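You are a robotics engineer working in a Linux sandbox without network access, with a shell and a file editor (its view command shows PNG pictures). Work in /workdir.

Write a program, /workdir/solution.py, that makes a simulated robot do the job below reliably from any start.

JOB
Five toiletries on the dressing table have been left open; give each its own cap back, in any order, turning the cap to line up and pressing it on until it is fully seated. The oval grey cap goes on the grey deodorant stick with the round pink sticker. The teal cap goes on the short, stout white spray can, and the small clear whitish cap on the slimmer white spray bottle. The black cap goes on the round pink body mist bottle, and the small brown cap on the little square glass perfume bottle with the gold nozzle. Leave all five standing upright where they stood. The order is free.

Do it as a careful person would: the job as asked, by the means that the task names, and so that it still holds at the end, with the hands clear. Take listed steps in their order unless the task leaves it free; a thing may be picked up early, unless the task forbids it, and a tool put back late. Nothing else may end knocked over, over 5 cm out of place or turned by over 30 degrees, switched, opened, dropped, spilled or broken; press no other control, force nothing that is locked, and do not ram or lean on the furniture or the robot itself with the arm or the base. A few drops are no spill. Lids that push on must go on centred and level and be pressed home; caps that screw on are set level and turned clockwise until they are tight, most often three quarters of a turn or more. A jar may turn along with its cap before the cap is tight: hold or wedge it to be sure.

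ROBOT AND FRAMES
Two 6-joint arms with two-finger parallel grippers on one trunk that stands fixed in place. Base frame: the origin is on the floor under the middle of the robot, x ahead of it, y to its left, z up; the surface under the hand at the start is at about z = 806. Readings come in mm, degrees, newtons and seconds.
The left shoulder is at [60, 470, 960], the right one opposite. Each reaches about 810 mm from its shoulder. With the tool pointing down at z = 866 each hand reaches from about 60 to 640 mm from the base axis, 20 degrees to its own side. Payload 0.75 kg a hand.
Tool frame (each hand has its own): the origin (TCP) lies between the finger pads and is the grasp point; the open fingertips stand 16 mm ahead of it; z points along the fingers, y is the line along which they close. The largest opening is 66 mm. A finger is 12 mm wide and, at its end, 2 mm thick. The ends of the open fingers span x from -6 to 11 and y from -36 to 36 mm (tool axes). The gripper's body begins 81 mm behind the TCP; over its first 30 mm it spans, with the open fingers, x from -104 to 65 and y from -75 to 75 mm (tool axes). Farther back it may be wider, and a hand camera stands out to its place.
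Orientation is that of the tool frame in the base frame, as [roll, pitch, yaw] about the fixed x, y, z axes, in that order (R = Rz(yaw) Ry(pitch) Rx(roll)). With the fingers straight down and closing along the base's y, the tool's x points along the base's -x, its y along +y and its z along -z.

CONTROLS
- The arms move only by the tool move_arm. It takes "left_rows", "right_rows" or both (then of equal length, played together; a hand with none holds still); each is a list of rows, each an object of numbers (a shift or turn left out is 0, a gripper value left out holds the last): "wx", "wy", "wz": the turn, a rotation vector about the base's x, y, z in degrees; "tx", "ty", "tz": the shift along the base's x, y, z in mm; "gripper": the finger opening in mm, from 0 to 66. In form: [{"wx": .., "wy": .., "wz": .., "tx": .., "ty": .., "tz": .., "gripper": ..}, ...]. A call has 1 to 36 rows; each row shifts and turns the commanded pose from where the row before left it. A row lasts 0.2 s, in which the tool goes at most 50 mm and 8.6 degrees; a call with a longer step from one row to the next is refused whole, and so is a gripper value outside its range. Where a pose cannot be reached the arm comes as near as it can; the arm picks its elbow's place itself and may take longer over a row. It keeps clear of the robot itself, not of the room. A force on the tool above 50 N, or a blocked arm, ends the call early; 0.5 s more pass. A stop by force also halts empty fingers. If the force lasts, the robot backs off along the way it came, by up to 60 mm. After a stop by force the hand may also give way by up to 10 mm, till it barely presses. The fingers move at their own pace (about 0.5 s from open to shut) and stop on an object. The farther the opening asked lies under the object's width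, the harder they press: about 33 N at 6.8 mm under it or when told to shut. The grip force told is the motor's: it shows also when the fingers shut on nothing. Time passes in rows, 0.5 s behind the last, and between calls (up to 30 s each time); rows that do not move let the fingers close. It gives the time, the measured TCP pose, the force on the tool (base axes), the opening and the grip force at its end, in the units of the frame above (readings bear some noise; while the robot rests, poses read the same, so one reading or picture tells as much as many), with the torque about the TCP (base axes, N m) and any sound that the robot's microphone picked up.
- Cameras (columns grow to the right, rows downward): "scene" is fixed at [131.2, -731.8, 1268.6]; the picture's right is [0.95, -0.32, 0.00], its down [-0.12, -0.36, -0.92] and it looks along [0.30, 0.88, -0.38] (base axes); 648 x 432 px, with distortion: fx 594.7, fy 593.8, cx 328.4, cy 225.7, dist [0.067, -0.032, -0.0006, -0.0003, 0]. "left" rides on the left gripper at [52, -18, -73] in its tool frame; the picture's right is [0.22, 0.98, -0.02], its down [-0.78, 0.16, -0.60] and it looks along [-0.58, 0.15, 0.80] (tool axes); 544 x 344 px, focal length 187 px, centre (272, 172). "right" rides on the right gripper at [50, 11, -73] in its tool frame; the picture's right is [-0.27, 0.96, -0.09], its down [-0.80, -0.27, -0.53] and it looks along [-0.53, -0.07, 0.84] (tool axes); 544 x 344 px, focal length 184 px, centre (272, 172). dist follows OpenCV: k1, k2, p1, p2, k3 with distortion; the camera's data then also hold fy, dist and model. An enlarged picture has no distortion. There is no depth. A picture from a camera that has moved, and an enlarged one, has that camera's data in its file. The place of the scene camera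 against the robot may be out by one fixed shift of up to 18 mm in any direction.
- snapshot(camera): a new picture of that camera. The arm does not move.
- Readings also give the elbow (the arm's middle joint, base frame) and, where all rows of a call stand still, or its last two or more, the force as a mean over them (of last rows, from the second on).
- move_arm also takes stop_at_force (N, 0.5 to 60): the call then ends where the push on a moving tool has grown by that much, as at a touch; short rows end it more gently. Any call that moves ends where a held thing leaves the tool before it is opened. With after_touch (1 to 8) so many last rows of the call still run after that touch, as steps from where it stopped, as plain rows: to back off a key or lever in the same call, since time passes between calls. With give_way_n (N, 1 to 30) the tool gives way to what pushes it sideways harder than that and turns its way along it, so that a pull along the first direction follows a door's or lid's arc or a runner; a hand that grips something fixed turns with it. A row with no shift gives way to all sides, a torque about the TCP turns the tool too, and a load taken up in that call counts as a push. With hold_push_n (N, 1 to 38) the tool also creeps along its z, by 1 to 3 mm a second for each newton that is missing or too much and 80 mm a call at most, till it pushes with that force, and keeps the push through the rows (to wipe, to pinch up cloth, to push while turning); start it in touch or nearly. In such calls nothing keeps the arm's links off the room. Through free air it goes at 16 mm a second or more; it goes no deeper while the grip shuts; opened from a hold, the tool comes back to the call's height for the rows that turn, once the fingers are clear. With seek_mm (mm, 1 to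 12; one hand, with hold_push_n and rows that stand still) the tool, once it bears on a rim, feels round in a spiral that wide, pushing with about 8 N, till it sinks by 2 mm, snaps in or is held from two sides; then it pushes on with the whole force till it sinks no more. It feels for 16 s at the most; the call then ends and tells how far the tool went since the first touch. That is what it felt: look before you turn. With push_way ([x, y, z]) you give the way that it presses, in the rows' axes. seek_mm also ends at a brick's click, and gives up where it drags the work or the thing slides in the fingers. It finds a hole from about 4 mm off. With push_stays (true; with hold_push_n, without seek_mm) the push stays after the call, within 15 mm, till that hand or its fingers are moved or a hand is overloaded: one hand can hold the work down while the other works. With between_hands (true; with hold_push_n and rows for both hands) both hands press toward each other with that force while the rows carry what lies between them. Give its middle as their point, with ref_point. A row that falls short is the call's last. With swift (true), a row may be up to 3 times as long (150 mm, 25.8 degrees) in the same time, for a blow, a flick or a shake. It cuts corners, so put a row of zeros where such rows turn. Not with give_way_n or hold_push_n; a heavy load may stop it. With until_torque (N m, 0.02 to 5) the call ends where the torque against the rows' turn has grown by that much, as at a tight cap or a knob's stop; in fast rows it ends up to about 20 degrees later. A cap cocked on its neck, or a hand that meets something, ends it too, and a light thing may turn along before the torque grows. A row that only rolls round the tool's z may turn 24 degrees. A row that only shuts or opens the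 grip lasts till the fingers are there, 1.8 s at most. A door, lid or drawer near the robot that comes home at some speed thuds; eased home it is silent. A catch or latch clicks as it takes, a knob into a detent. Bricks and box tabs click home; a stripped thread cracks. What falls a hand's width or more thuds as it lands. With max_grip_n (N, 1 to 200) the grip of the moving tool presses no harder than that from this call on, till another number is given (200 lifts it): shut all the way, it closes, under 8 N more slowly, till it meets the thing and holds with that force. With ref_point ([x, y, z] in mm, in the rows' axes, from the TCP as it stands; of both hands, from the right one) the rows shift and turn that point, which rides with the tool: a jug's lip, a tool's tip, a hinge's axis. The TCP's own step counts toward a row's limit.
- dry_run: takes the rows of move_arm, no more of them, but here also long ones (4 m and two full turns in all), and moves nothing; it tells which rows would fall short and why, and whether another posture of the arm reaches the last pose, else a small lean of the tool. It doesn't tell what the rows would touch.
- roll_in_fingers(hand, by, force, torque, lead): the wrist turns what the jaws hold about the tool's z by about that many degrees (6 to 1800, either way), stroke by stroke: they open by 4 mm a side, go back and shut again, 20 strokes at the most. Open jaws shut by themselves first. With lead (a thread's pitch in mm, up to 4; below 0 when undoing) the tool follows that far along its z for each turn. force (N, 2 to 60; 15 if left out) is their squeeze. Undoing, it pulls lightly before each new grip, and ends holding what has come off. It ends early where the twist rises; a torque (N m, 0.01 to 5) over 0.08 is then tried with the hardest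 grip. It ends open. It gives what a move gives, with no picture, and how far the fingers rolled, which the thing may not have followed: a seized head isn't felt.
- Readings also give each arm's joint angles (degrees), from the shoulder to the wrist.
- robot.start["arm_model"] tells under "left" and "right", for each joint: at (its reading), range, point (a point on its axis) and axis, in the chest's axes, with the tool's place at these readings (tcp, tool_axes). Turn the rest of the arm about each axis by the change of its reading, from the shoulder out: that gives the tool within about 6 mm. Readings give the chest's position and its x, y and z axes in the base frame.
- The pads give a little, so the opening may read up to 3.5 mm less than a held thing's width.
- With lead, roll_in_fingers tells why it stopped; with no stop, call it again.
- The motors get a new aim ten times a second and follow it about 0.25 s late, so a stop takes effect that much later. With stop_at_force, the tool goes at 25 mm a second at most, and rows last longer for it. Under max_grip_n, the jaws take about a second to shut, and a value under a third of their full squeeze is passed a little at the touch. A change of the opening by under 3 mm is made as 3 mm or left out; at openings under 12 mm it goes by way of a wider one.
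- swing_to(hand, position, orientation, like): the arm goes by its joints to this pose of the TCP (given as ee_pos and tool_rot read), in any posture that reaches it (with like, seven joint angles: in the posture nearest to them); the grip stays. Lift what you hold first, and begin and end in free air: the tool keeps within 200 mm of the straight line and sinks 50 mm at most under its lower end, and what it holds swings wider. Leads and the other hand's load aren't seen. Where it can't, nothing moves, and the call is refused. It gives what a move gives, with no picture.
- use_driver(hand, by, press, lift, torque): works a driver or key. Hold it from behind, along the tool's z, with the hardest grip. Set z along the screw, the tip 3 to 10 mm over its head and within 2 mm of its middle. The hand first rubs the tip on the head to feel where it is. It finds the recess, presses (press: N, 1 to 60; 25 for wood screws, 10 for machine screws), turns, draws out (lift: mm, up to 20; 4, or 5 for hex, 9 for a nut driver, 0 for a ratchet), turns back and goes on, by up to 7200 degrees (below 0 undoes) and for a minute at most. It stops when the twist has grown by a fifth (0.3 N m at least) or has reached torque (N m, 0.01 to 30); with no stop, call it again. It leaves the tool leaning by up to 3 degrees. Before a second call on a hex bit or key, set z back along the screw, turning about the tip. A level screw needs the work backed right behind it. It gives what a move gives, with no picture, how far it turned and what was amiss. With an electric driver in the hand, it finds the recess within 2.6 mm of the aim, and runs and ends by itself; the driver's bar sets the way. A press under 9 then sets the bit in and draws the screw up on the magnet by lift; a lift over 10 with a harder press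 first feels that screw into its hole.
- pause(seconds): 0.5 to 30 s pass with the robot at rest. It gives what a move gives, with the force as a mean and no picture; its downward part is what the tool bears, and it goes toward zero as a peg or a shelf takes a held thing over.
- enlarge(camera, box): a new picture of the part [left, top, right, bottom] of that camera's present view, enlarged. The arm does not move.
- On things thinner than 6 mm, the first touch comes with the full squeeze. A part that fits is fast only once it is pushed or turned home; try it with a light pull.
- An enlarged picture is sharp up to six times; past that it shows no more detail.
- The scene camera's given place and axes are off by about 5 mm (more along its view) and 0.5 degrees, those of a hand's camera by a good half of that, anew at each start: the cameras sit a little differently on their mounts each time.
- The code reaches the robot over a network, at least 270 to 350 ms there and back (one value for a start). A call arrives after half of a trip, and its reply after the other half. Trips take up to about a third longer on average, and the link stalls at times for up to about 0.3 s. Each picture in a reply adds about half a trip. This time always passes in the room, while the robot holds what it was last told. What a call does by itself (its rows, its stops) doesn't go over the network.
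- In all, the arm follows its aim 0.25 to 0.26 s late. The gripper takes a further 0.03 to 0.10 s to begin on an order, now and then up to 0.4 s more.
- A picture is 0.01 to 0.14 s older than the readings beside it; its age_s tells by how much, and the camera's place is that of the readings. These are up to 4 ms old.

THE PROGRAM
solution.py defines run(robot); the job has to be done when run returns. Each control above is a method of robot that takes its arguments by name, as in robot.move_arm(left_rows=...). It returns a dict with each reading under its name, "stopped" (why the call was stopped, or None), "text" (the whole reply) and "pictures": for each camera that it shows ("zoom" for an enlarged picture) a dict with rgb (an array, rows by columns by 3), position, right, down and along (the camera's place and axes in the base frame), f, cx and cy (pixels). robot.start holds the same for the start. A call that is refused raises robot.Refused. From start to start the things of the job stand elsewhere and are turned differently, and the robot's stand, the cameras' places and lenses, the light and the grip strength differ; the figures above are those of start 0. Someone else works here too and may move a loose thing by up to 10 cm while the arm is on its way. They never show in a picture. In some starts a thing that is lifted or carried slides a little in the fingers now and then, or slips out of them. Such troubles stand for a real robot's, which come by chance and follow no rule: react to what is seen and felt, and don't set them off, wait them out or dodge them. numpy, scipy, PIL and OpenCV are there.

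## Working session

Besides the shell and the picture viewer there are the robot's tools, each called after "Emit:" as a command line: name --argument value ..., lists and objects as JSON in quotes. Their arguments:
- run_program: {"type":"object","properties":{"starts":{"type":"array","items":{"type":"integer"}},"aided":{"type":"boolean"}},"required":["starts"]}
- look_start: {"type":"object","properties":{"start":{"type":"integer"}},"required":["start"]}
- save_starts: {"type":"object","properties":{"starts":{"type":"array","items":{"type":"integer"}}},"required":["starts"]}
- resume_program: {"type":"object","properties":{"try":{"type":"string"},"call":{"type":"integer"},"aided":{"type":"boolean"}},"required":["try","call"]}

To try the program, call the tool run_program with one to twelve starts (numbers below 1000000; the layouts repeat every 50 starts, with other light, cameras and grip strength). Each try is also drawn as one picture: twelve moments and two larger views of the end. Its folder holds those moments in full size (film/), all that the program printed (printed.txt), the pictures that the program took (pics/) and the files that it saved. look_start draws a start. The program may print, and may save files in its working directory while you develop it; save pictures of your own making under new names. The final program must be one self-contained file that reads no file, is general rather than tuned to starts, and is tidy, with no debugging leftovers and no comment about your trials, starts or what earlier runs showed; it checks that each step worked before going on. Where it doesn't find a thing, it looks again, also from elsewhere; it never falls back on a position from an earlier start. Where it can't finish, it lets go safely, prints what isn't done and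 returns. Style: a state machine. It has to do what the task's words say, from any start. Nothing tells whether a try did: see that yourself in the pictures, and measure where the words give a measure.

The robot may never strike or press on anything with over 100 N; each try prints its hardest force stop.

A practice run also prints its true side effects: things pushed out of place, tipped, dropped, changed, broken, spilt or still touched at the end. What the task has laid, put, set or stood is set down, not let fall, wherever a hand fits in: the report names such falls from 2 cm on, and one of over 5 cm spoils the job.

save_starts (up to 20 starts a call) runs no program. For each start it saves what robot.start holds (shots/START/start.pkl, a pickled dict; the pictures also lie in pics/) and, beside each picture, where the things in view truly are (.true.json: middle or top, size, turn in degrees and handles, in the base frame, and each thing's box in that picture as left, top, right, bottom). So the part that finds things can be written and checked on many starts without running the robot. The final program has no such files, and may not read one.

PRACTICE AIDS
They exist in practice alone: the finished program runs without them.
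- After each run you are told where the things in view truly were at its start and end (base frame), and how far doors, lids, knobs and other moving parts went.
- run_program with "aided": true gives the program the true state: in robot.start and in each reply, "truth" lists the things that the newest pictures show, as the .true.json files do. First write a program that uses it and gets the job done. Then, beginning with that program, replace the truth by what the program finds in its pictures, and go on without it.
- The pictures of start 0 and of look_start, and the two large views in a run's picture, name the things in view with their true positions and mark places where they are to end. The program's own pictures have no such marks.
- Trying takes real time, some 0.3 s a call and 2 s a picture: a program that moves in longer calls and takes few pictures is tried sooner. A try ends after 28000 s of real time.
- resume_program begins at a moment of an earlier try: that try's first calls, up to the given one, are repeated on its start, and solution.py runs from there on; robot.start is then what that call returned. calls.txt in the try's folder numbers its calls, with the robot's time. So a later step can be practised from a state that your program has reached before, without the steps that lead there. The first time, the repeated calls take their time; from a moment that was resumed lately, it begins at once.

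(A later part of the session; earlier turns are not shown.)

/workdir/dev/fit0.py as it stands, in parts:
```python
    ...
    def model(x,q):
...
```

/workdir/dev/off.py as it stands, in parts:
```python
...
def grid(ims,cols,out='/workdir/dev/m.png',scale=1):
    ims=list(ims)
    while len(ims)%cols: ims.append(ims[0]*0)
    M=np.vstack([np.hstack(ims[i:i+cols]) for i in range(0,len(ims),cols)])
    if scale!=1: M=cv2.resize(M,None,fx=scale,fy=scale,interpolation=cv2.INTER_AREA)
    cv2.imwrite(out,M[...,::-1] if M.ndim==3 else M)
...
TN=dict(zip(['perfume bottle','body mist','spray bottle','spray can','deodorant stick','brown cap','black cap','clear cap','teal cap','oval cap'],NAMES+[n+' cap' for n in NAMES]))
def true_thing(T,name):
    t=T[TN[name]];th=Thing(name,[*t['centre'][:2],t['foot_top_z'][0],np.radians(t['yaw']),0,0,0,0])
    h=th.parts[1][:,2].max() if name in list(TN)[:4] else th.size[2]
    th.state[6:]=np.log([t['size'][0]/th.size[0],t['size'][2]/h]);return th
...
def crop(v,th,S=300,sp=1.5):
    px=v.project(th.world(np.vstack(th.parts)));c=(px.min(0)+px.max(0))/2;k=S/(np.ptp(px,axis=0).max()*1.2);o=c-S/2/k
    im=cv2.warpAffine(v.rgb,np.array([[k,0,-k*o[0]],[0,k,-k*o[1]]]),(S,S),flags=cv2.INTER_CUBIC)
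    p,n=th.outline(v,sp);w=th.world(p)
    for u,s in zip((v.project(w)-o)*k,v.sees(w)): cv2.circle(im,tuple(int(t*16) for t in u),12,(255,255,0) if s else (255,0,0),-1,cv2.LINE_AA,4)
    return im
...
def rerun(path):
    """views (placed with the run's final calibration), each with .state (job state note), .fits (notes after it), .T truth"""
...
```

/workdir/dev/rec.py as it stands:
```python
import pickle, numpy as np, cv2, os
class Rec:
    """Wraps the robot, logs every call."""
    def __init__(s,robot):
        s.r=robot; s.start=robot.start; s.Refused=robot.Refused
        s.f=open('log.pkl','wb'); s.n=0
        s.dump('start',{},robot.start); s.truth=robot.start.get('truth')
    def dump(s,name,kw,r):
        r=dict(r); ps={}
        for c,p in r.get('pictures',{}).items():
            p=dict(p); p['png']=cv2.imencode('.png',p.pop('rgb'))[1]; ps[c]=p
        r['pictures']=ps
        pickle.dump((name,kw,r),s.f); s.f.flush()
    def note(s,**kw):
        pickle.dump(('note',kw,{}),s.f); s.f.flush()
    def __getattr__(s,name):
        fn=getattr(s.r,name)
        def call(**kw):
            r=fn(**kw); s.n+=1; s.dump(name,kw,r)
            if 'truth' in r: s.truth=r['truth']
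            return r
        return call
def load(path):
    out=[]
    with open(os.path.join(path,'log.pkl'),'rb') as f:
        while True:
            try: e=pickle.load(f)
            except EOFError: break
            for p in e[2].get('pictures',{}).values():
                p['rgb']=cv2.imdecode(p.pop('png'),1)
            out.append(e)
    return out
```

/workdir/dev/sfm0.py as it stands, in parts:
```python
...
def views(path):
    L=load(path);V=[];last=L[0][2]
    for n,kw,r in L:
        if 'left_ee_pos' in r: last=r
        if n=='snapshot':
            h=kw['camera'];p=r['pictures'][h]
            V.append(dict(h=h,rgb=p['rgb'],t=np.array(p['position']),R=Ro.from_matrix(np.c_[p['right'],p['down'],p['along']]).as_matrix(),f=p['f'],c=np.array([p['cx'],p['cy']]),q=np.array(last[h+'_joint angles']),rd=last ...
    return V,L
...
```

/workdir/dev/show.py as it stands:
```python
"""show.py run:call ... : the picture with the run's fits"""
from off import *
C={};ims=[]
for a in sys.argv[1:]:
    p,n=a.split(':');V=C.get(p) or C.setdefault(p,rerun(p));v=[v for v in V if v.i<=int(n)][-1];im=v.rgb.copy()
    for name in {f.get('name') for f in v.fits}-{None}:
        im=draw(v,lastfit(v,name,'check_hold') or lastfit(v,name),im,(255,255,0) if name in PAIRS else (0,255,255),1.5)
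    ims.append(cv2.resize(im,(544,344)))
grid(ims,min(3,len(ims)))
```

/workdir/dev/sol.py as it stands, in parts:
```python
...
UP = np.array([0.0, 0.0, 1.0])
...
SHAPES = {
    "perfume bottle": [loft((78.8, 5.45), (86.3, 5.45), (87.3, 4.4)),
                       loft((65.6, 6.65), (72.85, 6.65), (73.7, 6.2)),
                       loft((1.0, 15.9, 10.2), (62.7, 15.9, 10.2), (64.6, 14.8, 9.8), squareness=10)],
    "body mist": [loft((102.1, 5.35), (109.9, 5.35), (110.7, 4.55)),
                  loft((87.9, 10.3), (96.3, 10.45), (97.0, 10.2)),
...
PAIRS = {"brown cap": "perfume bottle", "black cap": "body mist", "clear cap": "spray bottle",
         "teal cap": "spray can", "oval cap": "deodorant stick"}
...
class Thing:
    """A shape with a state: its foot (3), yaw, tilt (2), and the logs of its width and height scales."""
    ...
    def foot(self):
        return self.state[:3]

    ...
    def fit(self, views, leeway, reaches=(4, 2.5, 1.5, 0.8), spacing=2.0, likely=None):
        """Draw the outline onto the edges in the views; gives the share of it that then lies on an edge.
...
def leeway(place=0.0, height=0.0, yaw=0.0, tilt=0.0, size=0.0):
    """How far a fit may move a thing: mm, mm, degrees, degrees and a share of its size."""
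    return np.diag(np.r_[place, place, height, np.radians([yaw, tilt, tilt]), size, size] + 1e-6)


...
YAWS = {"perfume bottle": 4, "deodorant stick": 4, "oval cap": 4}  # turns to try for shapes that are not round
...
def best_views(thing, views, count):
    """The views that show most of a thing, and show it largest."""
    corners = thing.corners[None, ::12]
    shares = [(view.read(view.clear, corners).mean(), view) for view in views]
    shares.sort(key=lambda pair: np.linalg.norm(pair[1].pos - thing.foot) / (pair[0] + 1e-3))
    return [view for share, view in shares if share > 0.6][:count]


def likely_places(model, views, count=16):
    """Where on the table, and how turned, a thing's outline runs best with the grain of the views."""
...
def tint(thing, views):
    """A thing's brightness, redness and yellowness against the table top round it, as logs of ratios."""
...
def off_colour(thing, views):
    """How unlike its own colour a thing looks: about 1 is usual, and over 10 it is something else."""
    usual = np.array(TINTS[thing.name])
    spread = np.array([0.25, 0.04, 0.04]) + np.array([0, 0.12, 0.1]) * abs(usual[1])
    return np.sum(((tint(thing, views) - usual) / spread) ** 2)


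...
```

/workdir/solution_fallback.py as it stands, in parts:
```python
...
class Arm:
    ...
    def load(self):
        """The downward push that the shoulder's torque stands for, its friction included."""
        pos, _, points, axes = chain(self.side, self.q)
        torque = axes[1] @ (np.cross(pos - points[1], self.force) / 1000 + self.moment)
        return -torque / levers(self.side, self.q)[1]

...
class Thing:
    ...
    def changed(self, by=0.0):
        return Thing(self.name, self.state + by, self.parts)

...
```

```bash
cd /workdir/dev; cat > tt.py <<'E'
"""tt.py RUN : truth at the start vs things at each choose"""
from off import *
L=load('/workdir/runs/'+sys.argv[1]);T={};n=-1;first=True
for name,kw,r in L:
    if name=='note':
        if kw.get('state')=='choose':
            if first:
                for k,v in TN.items():
                    if v in T: print(f'{k:16}',T[v]['centre'],T[v]['yaw'],T[v]['size'])
                first=False
            print('#',n,' '.join(f"{k.split()[0][:5]}{k.split()[1][0]}:{np.linalg.norm(kw['things'][k][:2]-T[v]['centre'][:2]):.0f}" if k in kw['things'] and v in T else f"{k.split()[0][:5]}{k.split()[1][0]}:-" for k,v in TN.items()))
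        continue
    n+=1
    for t in r.get('truth',[]): T[t['name']]=t
E
python3 tt.py 022_start6; python3 tt.py 022_start12; python3 tt.py 022_start13
```

```text
perfume bottle   [480.0, -219.0, 805.0] 24.0 [33.0, 22.0, 74.0]
body mist        [547.0, -190.0, 816.0] -131.0 [38.0, 38.0, 95.0]
spray bottle     [507.0, 170.0, 814.0] 158.0 [28.0, 28.0, 91.0]
spray can        [410.0, 113.0, 812.0] 88.0 [34.0, 34.0, 88.0]
deodorant stick  [510.0, 263.0, 816.0] -148.0 [47.0, 27.0, 96.0]
brown cap        [345.0, -142.0, 783.0] -94.0 [21.0, 21.0, 30.0]
black cap        [376.0, -42.0, 785.0] -142.0 [35.0, 35.0, 33.0]
clear cap        [370.0, 56.0, 783.0] -151.0 [23.0, 23.0, 30.0]
teal cap         [380.0, 177.0, 787.0] -127.0 [34.0, 34.0, 37.0]
oval cap         [388.0, 256.0, 785.0] -63.0 [47.0, 28.0, 34.0]
# 72 perfub:- bodym:6 sprayb:6 sprayc:6 deodos:5 brownc:5 blackc:6 clearc:5 tealc:6 ovalc:5
# 110 perfub:757 bodym:6 sprayb:5 sprayc:6 deodos:5 brownc:5 blackc:6 clearc:5 tealc:6 ovalc:5
perfume bottle   [429.0, -153.0, 776.0] -157.0 [30.0, 20.0, 67.0]
body mist        [505.0, -103.0, 788.0] 17.0 [34.0, 34.0, 92.0]
spray bottle     [525.0, 64.0, 786.0] 153.0 [25.0, 25.0, 88.0]
spray can        [439.0, 255.0, 782.0] -23.0 [31.0, 31.0, 79.0]
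deodorant stick  [518.0, 224.0, 787.0] -149.0 [43.0, 25.0, 90.0]
brown cap        [365.0, -143.0, 756.0] -87.0 [19.0, 19.0, 27.0]
black cap        [367.0, -41.0, 758.0] -139.0 [32.0, 32.0, 32.0]
clear cap        [367.0, 30.0, 757.0] -97.0 [21.0, 21.0, 29.0]
teal cap         [364.0, 124.0, 758.0] -123.0 [32.0, 32.0, 33.0]
oval cap         [353.0, 221.0, 758.0] -71.0 [43.0, 25.0, 31.0]
# 72 perfub:5 bodym:3 sprayb:4 sprayc:4 deodos:274 brownc:4 blackc:4 clearc:4 tealc:4 ovalc:388
perfume bottle   [329.0, -186.0, 827.0] 56.0 [33.0, 22.0, 76.0]
body mist        [422.0, 83.0, 837.0] -60.0 [39.0, 39.0, 95.0]
spray bottle     [389.0, 4.0, 835.0] 70.0 [29.0, 29.0, 91.0]
spray can        [479.0, 264.0, 832.0] -172.0 [34.0, 34.0, 85.0]
deodorant stick  [500.0, 212.0, 838.0] 15.0 [48.0, 28.0, 98.0]
brown cap        [340.0, -140.0, 805.0] -86.0 [21.0, 21.0, 31.0]
black cap        [325.0, -20.0, 806.0] -133.0 [36.0, 36.0, 33.0]
clear cap        [326.0, 57.0, 804.0] -47.0 [24.0, 24.0, 30.0]
teal cap         [308.0, 174.0, 807.0] -129.0 [34.0, 34.0, 35.0]
oval cap         [307.0, 287.0, 806.0] -114.0 [48.0, 28.0, 34.0]
# 72 perfub:0 bodym:2 sprayb:1 sprayc:2 deodos:1 brownc:1 blackc:0 clearc:1 tealc:2 ovalc:448Traceback (most recent call last):
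  File "/workdir/dev/tt.py", line 6, in <module>
    if kw.get('state')=='choose':
       ^^^^^^^^^^^^^^^^^^^^^^^^^
ValueError: The truth value of an array with more than one element is ambiguous. Use a.any() or a.all()
Traceback (most recent call last):
  File "/workdir/dev/tt.py", line 6, in <module>
    if kw.get('state')=='choose':
       ^^^^^^^^^^^^^^^^^^^^^^^^^
ValueError: The truth value of an array with more than one element is ambiguous. Use a.any() or a.all()
Traceback (most recent call last):
  File "/workdir/dev/tt.py", line 6, in <module>
    if kw.get('state')=='choose':
       ^^^^^^^^^^^^^^^^^^^^^^^^^
ValueError: The truth value of an array with more than one element is ambiguous. Use a.any() or a.all()
```

```bash
cd /workdir/dev; sed -i "s/if kw.get('state')=='choose':/if 'errors' in kw and kw['state']=='choose':/" tt.py; for s in 6 12 13 10; do python3 tt.py 022_start$s | grep '^#'; echo; done; python3 show.py 022_start6:113 022_start6:115 022_start6:454 022_start12:430 022_start12:432 022_start12:473
```

```text
# 72 perfub:- bodym:6 sprayb:6 sprayc:6 deodos:5 brownc:5 blackc:6 clearc:5 tealc:6 ovalc:5
# 110 perfub:757 bodym:6 sprayb:5 sprayc:6 deodos:5 brownc:5 blackc:6 clearc:5 tealc:6 ovalc:5
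# 153 perfub:6 bodym:6 sprayb:5 sprayc:6 deodos:5 brownc:6 blackc:6 clearc:5 tealc:6 ovalc:5
# 223 perfub:6 bodym:6 sprayb:5 sprayc:6 deodos:5 brownc:6 blackc:6 clearc:- tealc:6 ovalc:5
# 289 perfub:6 bodym:6 sprayb:5 sprayc:6 deodos:5 brownc:6 blackc:6 clearc:- tealc:- ovalc:5
# 371 perfub:6 bodym:6 sprayb:5 sprayc:6 deodos:5 brownc:6 blackc:6 clearc:- tealc:- ovalc:-
# 450 perfub:6 bodym:6 sprayb:5 sprayc:6 deodos:5 brownc:- blackc:6 clearc:- tealc:- ovalc:-
# 492 perfub:5 bodym:6 sprayb:5 sprayc:6 deodos:5 brownc:- blackc:6 clearc:- tealc:- ovalc:-
# 535 perfub:6 bodym:6 sprayb:4 sprayc:6 deodos:5 brownc:- blackc:6 clearc:- tealc:- ovalc:-
# 578 perfub:6 bodym:- sprayb:4 sprayc:6 deodos:5 brownc:- blackc:6 clearc:- tealc:- ovalc:-
# 616 perfub:6 bodym:- sprayb:5 sprayc:6 deodos:5 brownc:- blackc:6 clearc:- tealc:- ovalc:-
# 654 perfub:5 bodym:- sprayb:4 sprayc:6 deodos:5 brownc:- blackc:6 clearc:- tealc:- ovalc:-

# 72 perfub:5 bodym:3 sprayb:4 sprayc:4 deodos:274 brownc:4 blackc:4 clearc:4 tealc:4 ovalc:388
# 147 perfub:5 bodym:3 sprayb:4 sprayc:4 deodos:274 brownc:- blackc:4 clearc:4 tealc:4 ovalc:388
# 221 perfub:5 bodym:5 sprayb:4 sprayc:4 deodos:274 brownc:- blackc:- clearc:4 tealc:4 ovalc:388
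# 318 perfub:5 bodym:5 sprayb:3 sprayc:4 deodos:274 brownc:- blackc:- clearc:- tealc:4 ovalc:388
# 389 perfub:5 bodym:5 sprayb:3 sprayc:3 deodos:274 brownc:- blackc:- clearc:- tealc:- ovalc:388
# 427 perfub:4 bodym:3 sprayb:3 sprayc:4 deodos:5 brownc:- blackc:- clearc:- tealc:- ovalc:4
# 470 perfub:4 bodym:4 sprayb:3 sprayc:4 deodos:285 brownc:- blackc:- clearc:- tealc:- ovalc:4
# 511 perfub:4 bodym:3 sprayb:3 sprayc:4 deodos:5 brownc:- blackc:- clearc:- tealc:- ovalc:4
# 554 perfub:4 bodym:3 sprayb:3 sprayc:4 deodos:5 brownc:- blackc:- clearc:- tealc:- ovalc:4
# 597 perfub:4 bodym:4 sprayb:3 sprayc:5 deodos:- brownc:- blackc:- clearc:- tealc:- ovalc:4
# 635 perfub:4 bodym:3 sprayb:3 sprayc:4 deodos:- brownc:- blackc:- clearc:- tealc:- ovalc:389

# 72 perfub:0 bodym:2 sprayb:1 sprayc:2 deodos:1 brownc:1 blackc:0 clearc:1 tealc:2 ovalc:448
# 156 perfub:2 bodym:2 sprayb:1 sprayc:2 deodos:1 brownc:- blackc:0 clearc:1 tealc:2 ovalc:448
# 228 perfub:2 bodym:2 sprayb:1 sprayc:2 deodos:1 brownc:- blackc:- clearc:1 tealc:2 ovalc:448
# 294 perfub:2 bodym:2 sprayb:1 sprayc:2 deodos:1 brownc:- blackc:- clearc:- tealc:2 ovalc:448
# 359 perfub:2 bodym:2 sprayb:1 sprayc:1 deodos:1 brownc:- blackc:- clearc:- tealc:- ovalc:448
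# 397 perfub:1 bodym:2 sprayb:0 sprayc:2 deodos:1 brownc:- blackc:- clearc:- tealc:- ovalc:448
# 435 perfub:1 bodym:2 sprayb:0 sprayc:2 deodos:1 brownc:- blackc:- clearc:- tealc:- ovalc:448
# 473 perfub:1 bodym:1 sprayb:1 sprayc:1 deodos:1 brownc:- blackc:- clearc:- tealc:- ovalc:2
# 546 perfub:1 bodym:1 sprayb:1 sprayc:1 deodos:1 brownc:- blackc:- clearc:- tealc:- ovalc:-

# 72 perfub:6 bodym:5 sprayb:5 sprayc:6 deodos:5 brownc:5 blackc:5 clearc:4 tealc:4 ovalc:4
# 143 perfub:5 bodym:5 sprayb:5 sprayc:6 deodos:5 brownc:- blackc:5 clearc:4 tealc:4 ovalc:4
# 227 perfub:5 bodym:5 sprayb:5 sprayc:6 deodos:5 brownc:- blackc:- clearc:4 tealc:4 ovalc:4
# 333 perfub:5 bodym:5 sprayb:6 sprayc:6 deodos:5 brownc:- blackc:- clearc:- tealc:4 ovalc:4
# 442 perfub:5 bodym:5 sprayb:6 sprayc:6 deodos:5 brownc:- blackc:- clearc:- tealc:- ovalc:4
# 515 perfub:5 bodym:5 sprayb:6 sprayc:6 deodos:5 brownc:- blackc:- clearc:- tealc:- ovalc:-
```

View /workdir/dev/m.png

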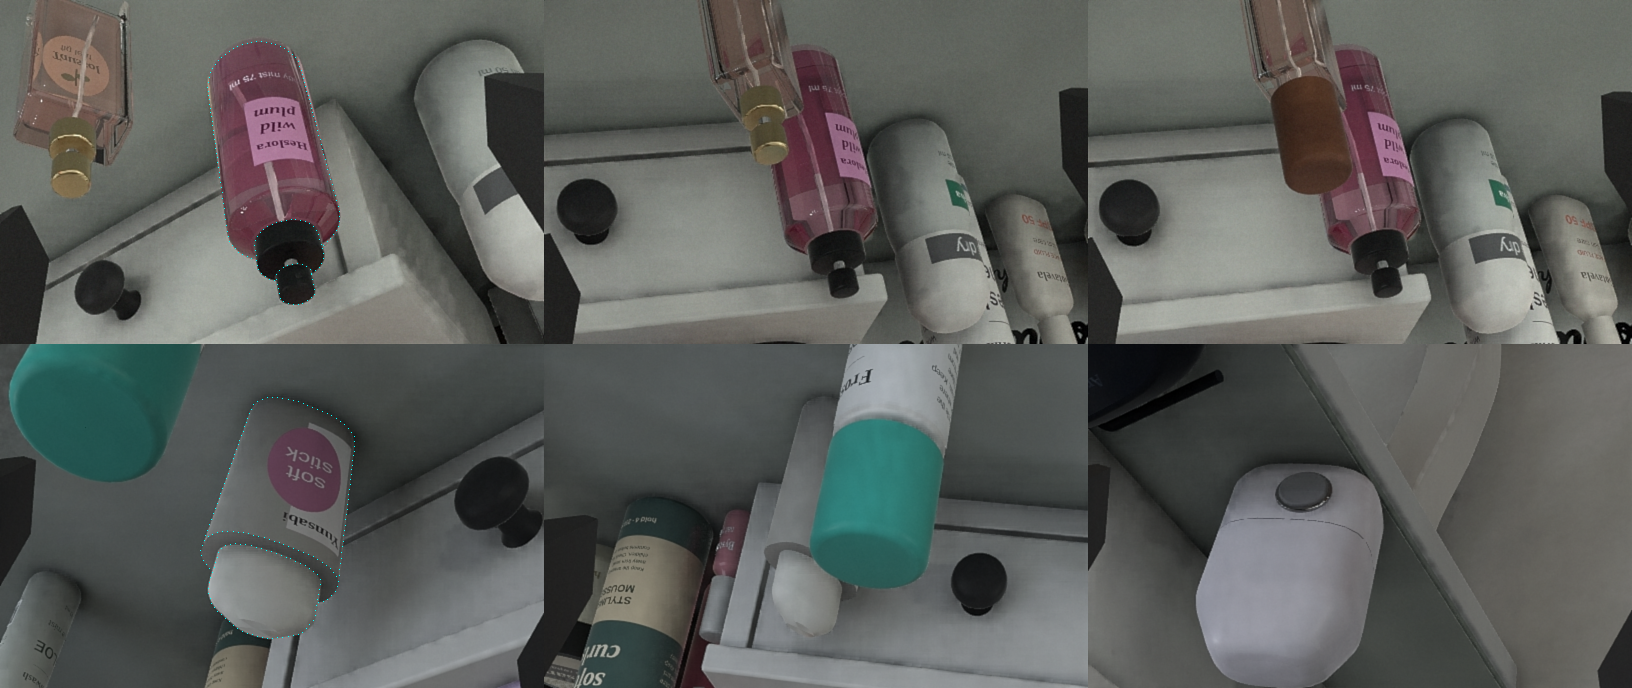

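```bash
cd /workdir/dev; cat t14.py t15.py; cat > fs.py <<'E'
"""fs.py RUN scanindex names... : candidates of a scan"""
from off import *
import sol
def scans(run):
    V=rerun(run);S=[];last=-99
    for v in V:
        if v.kind!='snapshot': continue
        if v.i-last>3: S.append([])
        S[-1].append(v);last=v.i
    return S
if __name__=='__main__':
    ims=[]
    for a in sys.argv[1:]:
        run,k,name=a.split(':');views=scans(run)[int(k)];T=views[-1].T;name=[n for n in TN if n.startswith(name)][0]
        table=views[-1].st['table'];model=Thing(name,np.r_[table*UP,np.zeros(5)])
        if name not in PAIRS: model.state[6:]=true_thing(T,name).state[6:]
        free = leeway(5, 3, 30 * (model.name in YAWS), 0, 0.05 if model.name in PAIRS else 0.025);R=[]
        for thing in likely_places(model, views):
            near = best_views(thing, views, 8)
            if off_colour(thing, near) < 30:
                share = thing.fit(near, free, (5, 4, 2.5, 2, 1.5, 0.8))
                stretch = np.sum(np.linalg.solve(free, thing.state - model.state)[6:] ** 2)
                R.append((share - 0.02 * off_colour(thing, near) - 0.005 * stretch,share,off_colour(thing,near),stretch,thing,near))
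        R.sort(key=lambda r:-r[0]);print(a,len(views),table,T[TN[name]]['foot_top_z'])
        for r in R[:3]:
            print('  ',np.array(r[:4]),r[4].foot.round(),round(np.linalg.norm(r[4].foot[:2]-T[TN[name]]['centre'][:2])),tint(r[4],r[5]),r[4].state[6:],len(r[5]))
        for r in R[:2]: ims+=[crop(v,r[4],200) for v in (r[5]*4)[:4]]
    grid(ims,8)
E
python3 fs.py 022_start12:0:oval 022_start13:0:oval 022_start12:0:deo 022_start6:0:perf 022_start6:1:perf
```

```text
"""cache survey views per run; true-thing stats"""
from off import *
def sv(p):
    f=f'/workdir/runs/{p}/sv.pkl'
    if not os.path.exists(f):
        V=rerun(p);V=[v for v in V if v.kind=='snapshot'][:36];tab=V[-1].st['table'];T=V[-1].T
        for v in V: v.st=v.T=None
        pickle.dump((V,tab,T),open(f,'wb'))
    return pickle.load(open(f,'rb'))
RUNS=['017_start4']+[f'019_start{s}' for s in (0,1,3,7,9,11,20,25)]
if __name__=='__main__':
  for p in RUNS:
    V,z,T=sv(p);print(p,len(V),z-T[NAMES[1]]['foot_top_z'][0])
    for name in SHAPES:
        t=true_thing(T,name);th=t.changed();th.state[2]=z;vs=best_views(th,V,8);sh=th.fit(vs,leeway(5,3,10*(name in YAWS),0,0.02))
        t0=time.time();C=likely_places(name,np.r_[0,0,z,np.zeros(5)],V,TABLE_AREA,30);t1=time.time()-t0
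        d=[np.linalg.norm(c.foot[:2]-th.foot[:2]) for c in C];k=np.argmin(d)
        print(f'  {name:16s} nv{len(best_views(th,V,99)):2d} sh{sh:.2f} rank{k:2d} d{d[k]:.0f} {t1:.1f}s',th.foot[:2].round(),(t.state[6:]*100).round(),tint(th,vs))
from t14 import *
import sol
cap=[]
def srt(l,key): l=sorted(l,key=key);cap[:]=l;return l
sol.sorted=srt
for p in sys.argv[1:]:
    p=RUNS[int(p)] if p.isdigit() else p
    V,z,T=sv(p);F={};o=[];t0=time.time()
    for ms in (lambda:[Thing(c,[0,0,z,0,0,0,0,0]) for c in PAIRS],lambda:[Thing(b,np.r_[0,0,z,0,0,0,F[c].state[6:]]) for c,b in PAIRS.items()]):
        ms=ms();f=find_things(ms,V,[]);F.update(f)
        for m in ms:
            n=m.name;th=f.get(n);tt=true_thing(T,n)
            if not th: o.append(n[:9]+' MISSING');continue
            s=[s for s,t in cap if t is th][0];s2=max([s for s,t in cap if t.name==n and all(np.linalg.norm(t.foot-u.foot)>20 for u in f.values())]+[0])
            dy=np.degrees((th.state[3]-tt.state[3]+np.pi/2)%np.pi-np.pi/2)*(n in YAWS)
            o.append(f'{n[:3]+n[6]} {s*100:.0f}/{s2*100:.0f}'+(' WRONG' if np.linalg.norm(th.foot-tt.foot)>14 else '')+(f' yaw{dy:.0f}' if abs(dy)>6 else ''))
    print(p[4:],f'{time.time()-t0:.0f}s',*o,sep='|')
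022_start12:0:oval 36 740.7023461705847 [742.0, 773.0]
   [0.51 0.55 0.42 7.61] [667.  -7. 740.] 388 [0.24 0.05 0.01] [-0.13  0.03] 8
   [0.42 0.43 0.18 0.96] [350. 226. 739.] 6 [ 0.17  0.06 -0.01] [-0.03 -0.04] 8
   [0.34 0.38 1.74 1.79] [445. 255. 740.] 99 [ 0.48  0.03 -0.03] [ 0.06 -0.02] 8
022_start13:0:oval 36 788.3212946106391 [789.0, 824.0]
   [0.49 0.52 0.23 5.26] [668.  22. 788.] 448 [ 0.19  0.03 -0.01] [-0.06  0.1 ] 8
   [0.41 0.42 0.2  0.34] [304. 289. 786.] 4 [ 0.27  0.03 -0.02] [-0.03 -0.01] 8
   [0.31 0.34 1.63 0.15] [483. 273. 787.] 177 [ 0.4   0.01 -0.03] [0.02 0.  ] 8
022_start12:0:deo 36 740.7023461705847 [742.0, 832.0]
   [0.64 0.66 0.45 2.02] [514. 225. 738.] 4 [ 0.19  0.07 -0.02] [-0.12 -0.11] 8
   [0.32 0.36 0.51 6.15] [666.  -7. 738.] 274 [0.24 0.04 0.  ] [-0.13 -0.14] 8
   [0.3  0.33 1.39 1.12] [518.  66. 738.] 158 [ 0.3  0.  -0. ] [-0.13 -0.1 ] 8
022_start6:0:perf 36 769.6642567575088 [768.0, 842.0]
   [0.19 0.39 9.93 0.64] [ 540. -386.  767.] 177 [-0.19  0.02 -0.05] [ 0.02 -0.  ] 8
   [0.17 0.25 3.5  1.77] [633. 173. 769.] 421 [-0.25  0.13 -0.04] [0.06 0.02] 8
   [0.15 0.31 7.48 3.36] [503. 261. 769.] 481 [ 0.17  0.07 -0.02] [ 0.08 -0.  ] 8
022_start6:1:perf 18 769.4180514051013 [768.0, 842.0]
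   [0.32 0.38 2.15 3.91] [486. 538. 769.] 757 [-0.5   0.09  0.05] [-0.    0.03] 3
   [0.24 0.3  3.06 0.73] [ 566. -178.  768.] 95 [-0.06  0.11 -0.01] [0.02 0.01] 5
   [0.17 0.28 4.96 1.12] [650. 130. 764.] 388 [0.04 0.1  0.14] [0.03 0.03] 7
```

View /workdir/dev/m.png

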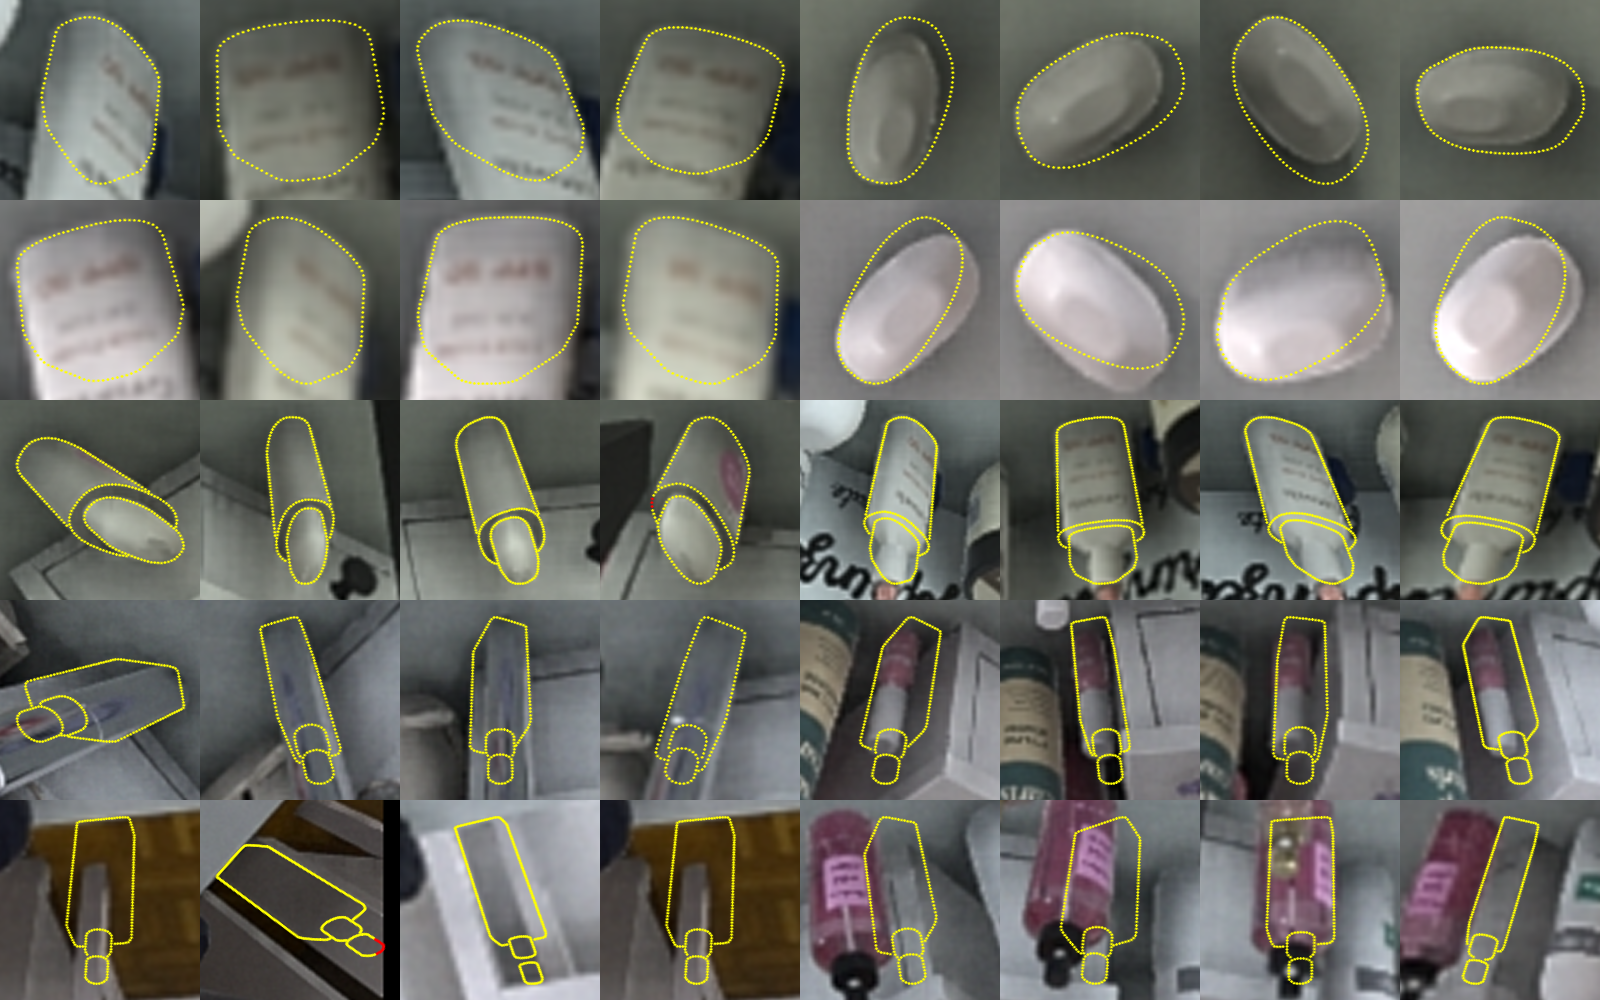

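```bash
cd /workdir/dev
cat > sc.py <<'E'
"""cached scans: get(key)->(views,table,T,on)"""
from off import *
D='/workdir/runs/scans';os.makedirs(D,exist_ok=True)
def make(run):
    V=rerun(run);S=[];last=-99
    for v in V:
        if v.kind!='snapshot': continue
        if v.i-last>3: S.append([])
        S[-1].append(v);last=v.i
    for k,views in enumerate(S[:4]):
        if len(views)<15: continue
        T,table=views[-1].T,views[-1].st['table']
        on={c for c,b in PAIRS.items() if np.linalg.norm(np.subtract(T[TN[c]]['centre'],T[TN[b]]['centre'])[:2])<8}
        for v in views: v.st=v.T=None
        pickle.dump((views,table,T,on),open(f'{D}/{run}_{k}.pkl','wb'))
def get(key): return pickle.load(open(f'{D}/{key}.pkl','rb'))
def keys(): return sorted(f[:-4] for f in os.listdir(D))
if __name__=='__main__':
    for pre in sys.argv[1:]:
        for p in sorted(glob.glob(f'/workdir/runs/{pre}_start*')): make(os.path.basename(p))
    print(keys())
E
python3 sc.py 017 019 021 022
cat > t21.py <<'E'
from sc import *
R={n:[] for n in SHAPES}
for k in keys():
    if k[-1]!='0': continue
    V,z,T,on=get(k);o=[];S=[]
    for name in SHAPES:
        t=true_thing(T,name);th=t.changed();th.state[2]=z;vs=best_views(th,V,8)
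        th.fit(vs,leeway(8,3,0,0,0.0),(7,5,4,2.5));sh=th.fit(vs,leeway(5,3,10*(name in YAWS),0,0.02))
        top=Thing(name,th.state,th.parts[:2]);R[name].append(np.r_[sh,tint(th,vs),tint(top,vs)]);S.append(t.state[6:])
        o.append(f'{sh*100:.0f}')
    S=np.array(S);c=np.median(S[[5,6,8]])
    print(k,*o,f'common {c*100:.0f}',((S[:5]-c)*100).round().T.ravel())
for n,r in R.items():
    r=np.array(r);print(f'{n:16}',r.mean(0),r.std(0),r[:,0].min().round(2))
E
python3 t21.py
```

```text
['017_start4_0', '019_start0_0', '019_start11_0', '019_start1_0', '019_start20_0', '019_start25_0', '019_start3_0', '019_start7_0', '019_start9_0', '021_start0_0', '021_start2_0', '021_start5_0', '021_start8_0', '022_start10_0', '022_start12_0', '022_start12_1', '022_start12_2', '022_start12_3', '022_start13_0', '022_start13_1', '022_start13_2', '022_start13_3', '022_start6_0', '022_start6_1', '022_start6_2', '022_start6_3']
017_start4_0 49 63 59 62 64 78 80 53 76 80 common -6 [ 0. -2. -1. -2. -2. -2.  1.  0.  1.  2.]
019_start0_0 34 66 60 62 68 84 82 47 67 72 common 4 [ 3. -0.  0. -0.  2.  2. -3. -3. -0. -2.]
019_start11_0 41 59 65 68 78 85 80 50 77 82 common 2 [ 7.  1.  2. -2.  4. -3. -0. -0. -2.  3.]
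019_start1_0 45 66 60 62 57 82 84 52 69 64 common -8 [ 2.  0.  0. -1.  2. -3.  5.  4.  3.  0.]
019_start20_0 36 65 59 65 70 78 78 44 70 82 common 3 [ 7.  1.  1. -5.  4.  1. -3. -3. -3.  1.]
019_start25_0 45 59 20 33 69 81 77 36 70 86 common 4 [-1.  4.  3. -4.  2. -2.  3.  3. -1. -1.]
019_start3_0 50 64 61 72 74 84 84 55 72 83 common -3 [-3. -2. -1. -9. -4.  2.  3.  2. -1.  2.]
019_start7_0 54 62 58 63 69 74 82 40 65 76 common 5 [ 2. -1. -1. -4. -4. -0.  1.  1.  1. -4.]
019_start9_0 52 58 63 66 61 77 81 56 66 78 common -6 [ 3.  1.  2. -6. -3. -2. -3. -3.  2. -5.]
021_start0_0 33 66 60 63 69 84 82 46 68 72 common 4 [ 3. -0.  0. -0.  2.  2. -3. -3. -0. -2.]
021_start2_0 59 65 64 59 68 75 85 45 66 73 common 0 [ 0.  6.  7. -3.  2. -1. -0. -1.  1.  5.]
021_start5_0 56 69 60 64 59 77 85 46 70 75 common -0 [ 4.  3.  4. -2.  4. -2.  0. -0.  0. -1.]
021_start8_0 58 62 67 66 70 76 87 46 70 73 common 2 [ 1.  6.  5.  1.  2. -3. -1. -2. -1. -5.]
022_start10_0 35 60 58 54 65 79 85 41 68 68 common -3 [ 3.  3.  3. -3.  1. -1. -2. -1.  2.  2.]
022_start12_0 45 60 69 69 65 87 80 54 68 76 common -8 [ 2.  0.  0. -4. -5. -2.  3.  2. -2.  0.]
022_start13_0 42 59 64 69 63 72 86 52 74 85 common 0 [ 3.  6.  7. -3. -2.  3. -2. -3. -3.  1.]
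022_start6_0 36 60 65 67 65 85 87 53 72 82 common 1 [ 3.  2.  3. -3. -5. -1. -3. -4.  0. -2.]
perfume bottle   [ 0.45 -0.27  0.17  0.06 -0.47  0.11  0.23] [0.08 0.15 0.02 0.02 0.13 0.02 0.03] 0.33
body mist        [ 0.62 -0.42  0.51 -0.22 -1.51  0.04 -0.04] [0.03 0.12 0.05 0.05 0.13 0.02 0.01] 0.58
spray bottle     [ 0.6   0.15  0.01 -0.01  0.19  0.03 -0.02] [0.1  0.15 0.01 0.01 0.12 0.01 0.03] 0.2
spray can        [ 0.63  0.26  0.02 -0.03  0.13  0.03 -0.02] [0.09 0.12 0.01 0.01 0.15 0.01 0.01] 0.33
deodorant stick  [ 0.67  0.09  0.06 -0.02  0.25  0.03 -0.02] [0.05 0.12 0.05 0.03 0.14 0.01 0.01] 0.57
brown cap        [ 0.8  -0.71  0.36  0.24 -0.71  0.36  0.24] [0.04 0.06 0.02 0.04 0.06 0.02 0.04] 0.72
black cap        [ 0.83 -1.38  0.04 -0.04 -1.38  0.04 -0.04] [0.03 0.15 0.02 0.01 0.15 0.02 0.01] 0.77
clear cap        [ 0.48  0.29  0.02 -0.04  0.24  0.02 -0.04] [0.06 0.13 0.01 0.01 0.12 0.01 0.01] 0.36
teal cap         [ 0.7  -0.25 -0.9   0.02 -0.25 -0.9   0.02] [0.03 0.1  0.08 0.05 0.1  0.08 0.05] 0.65
oval cap         [ 0.77  0.18  0.05 -0.01  0.18  0.05 -0.01] [0.06 0.08 0.01 0.01 0.08 0.01 0.01] 0.64
```

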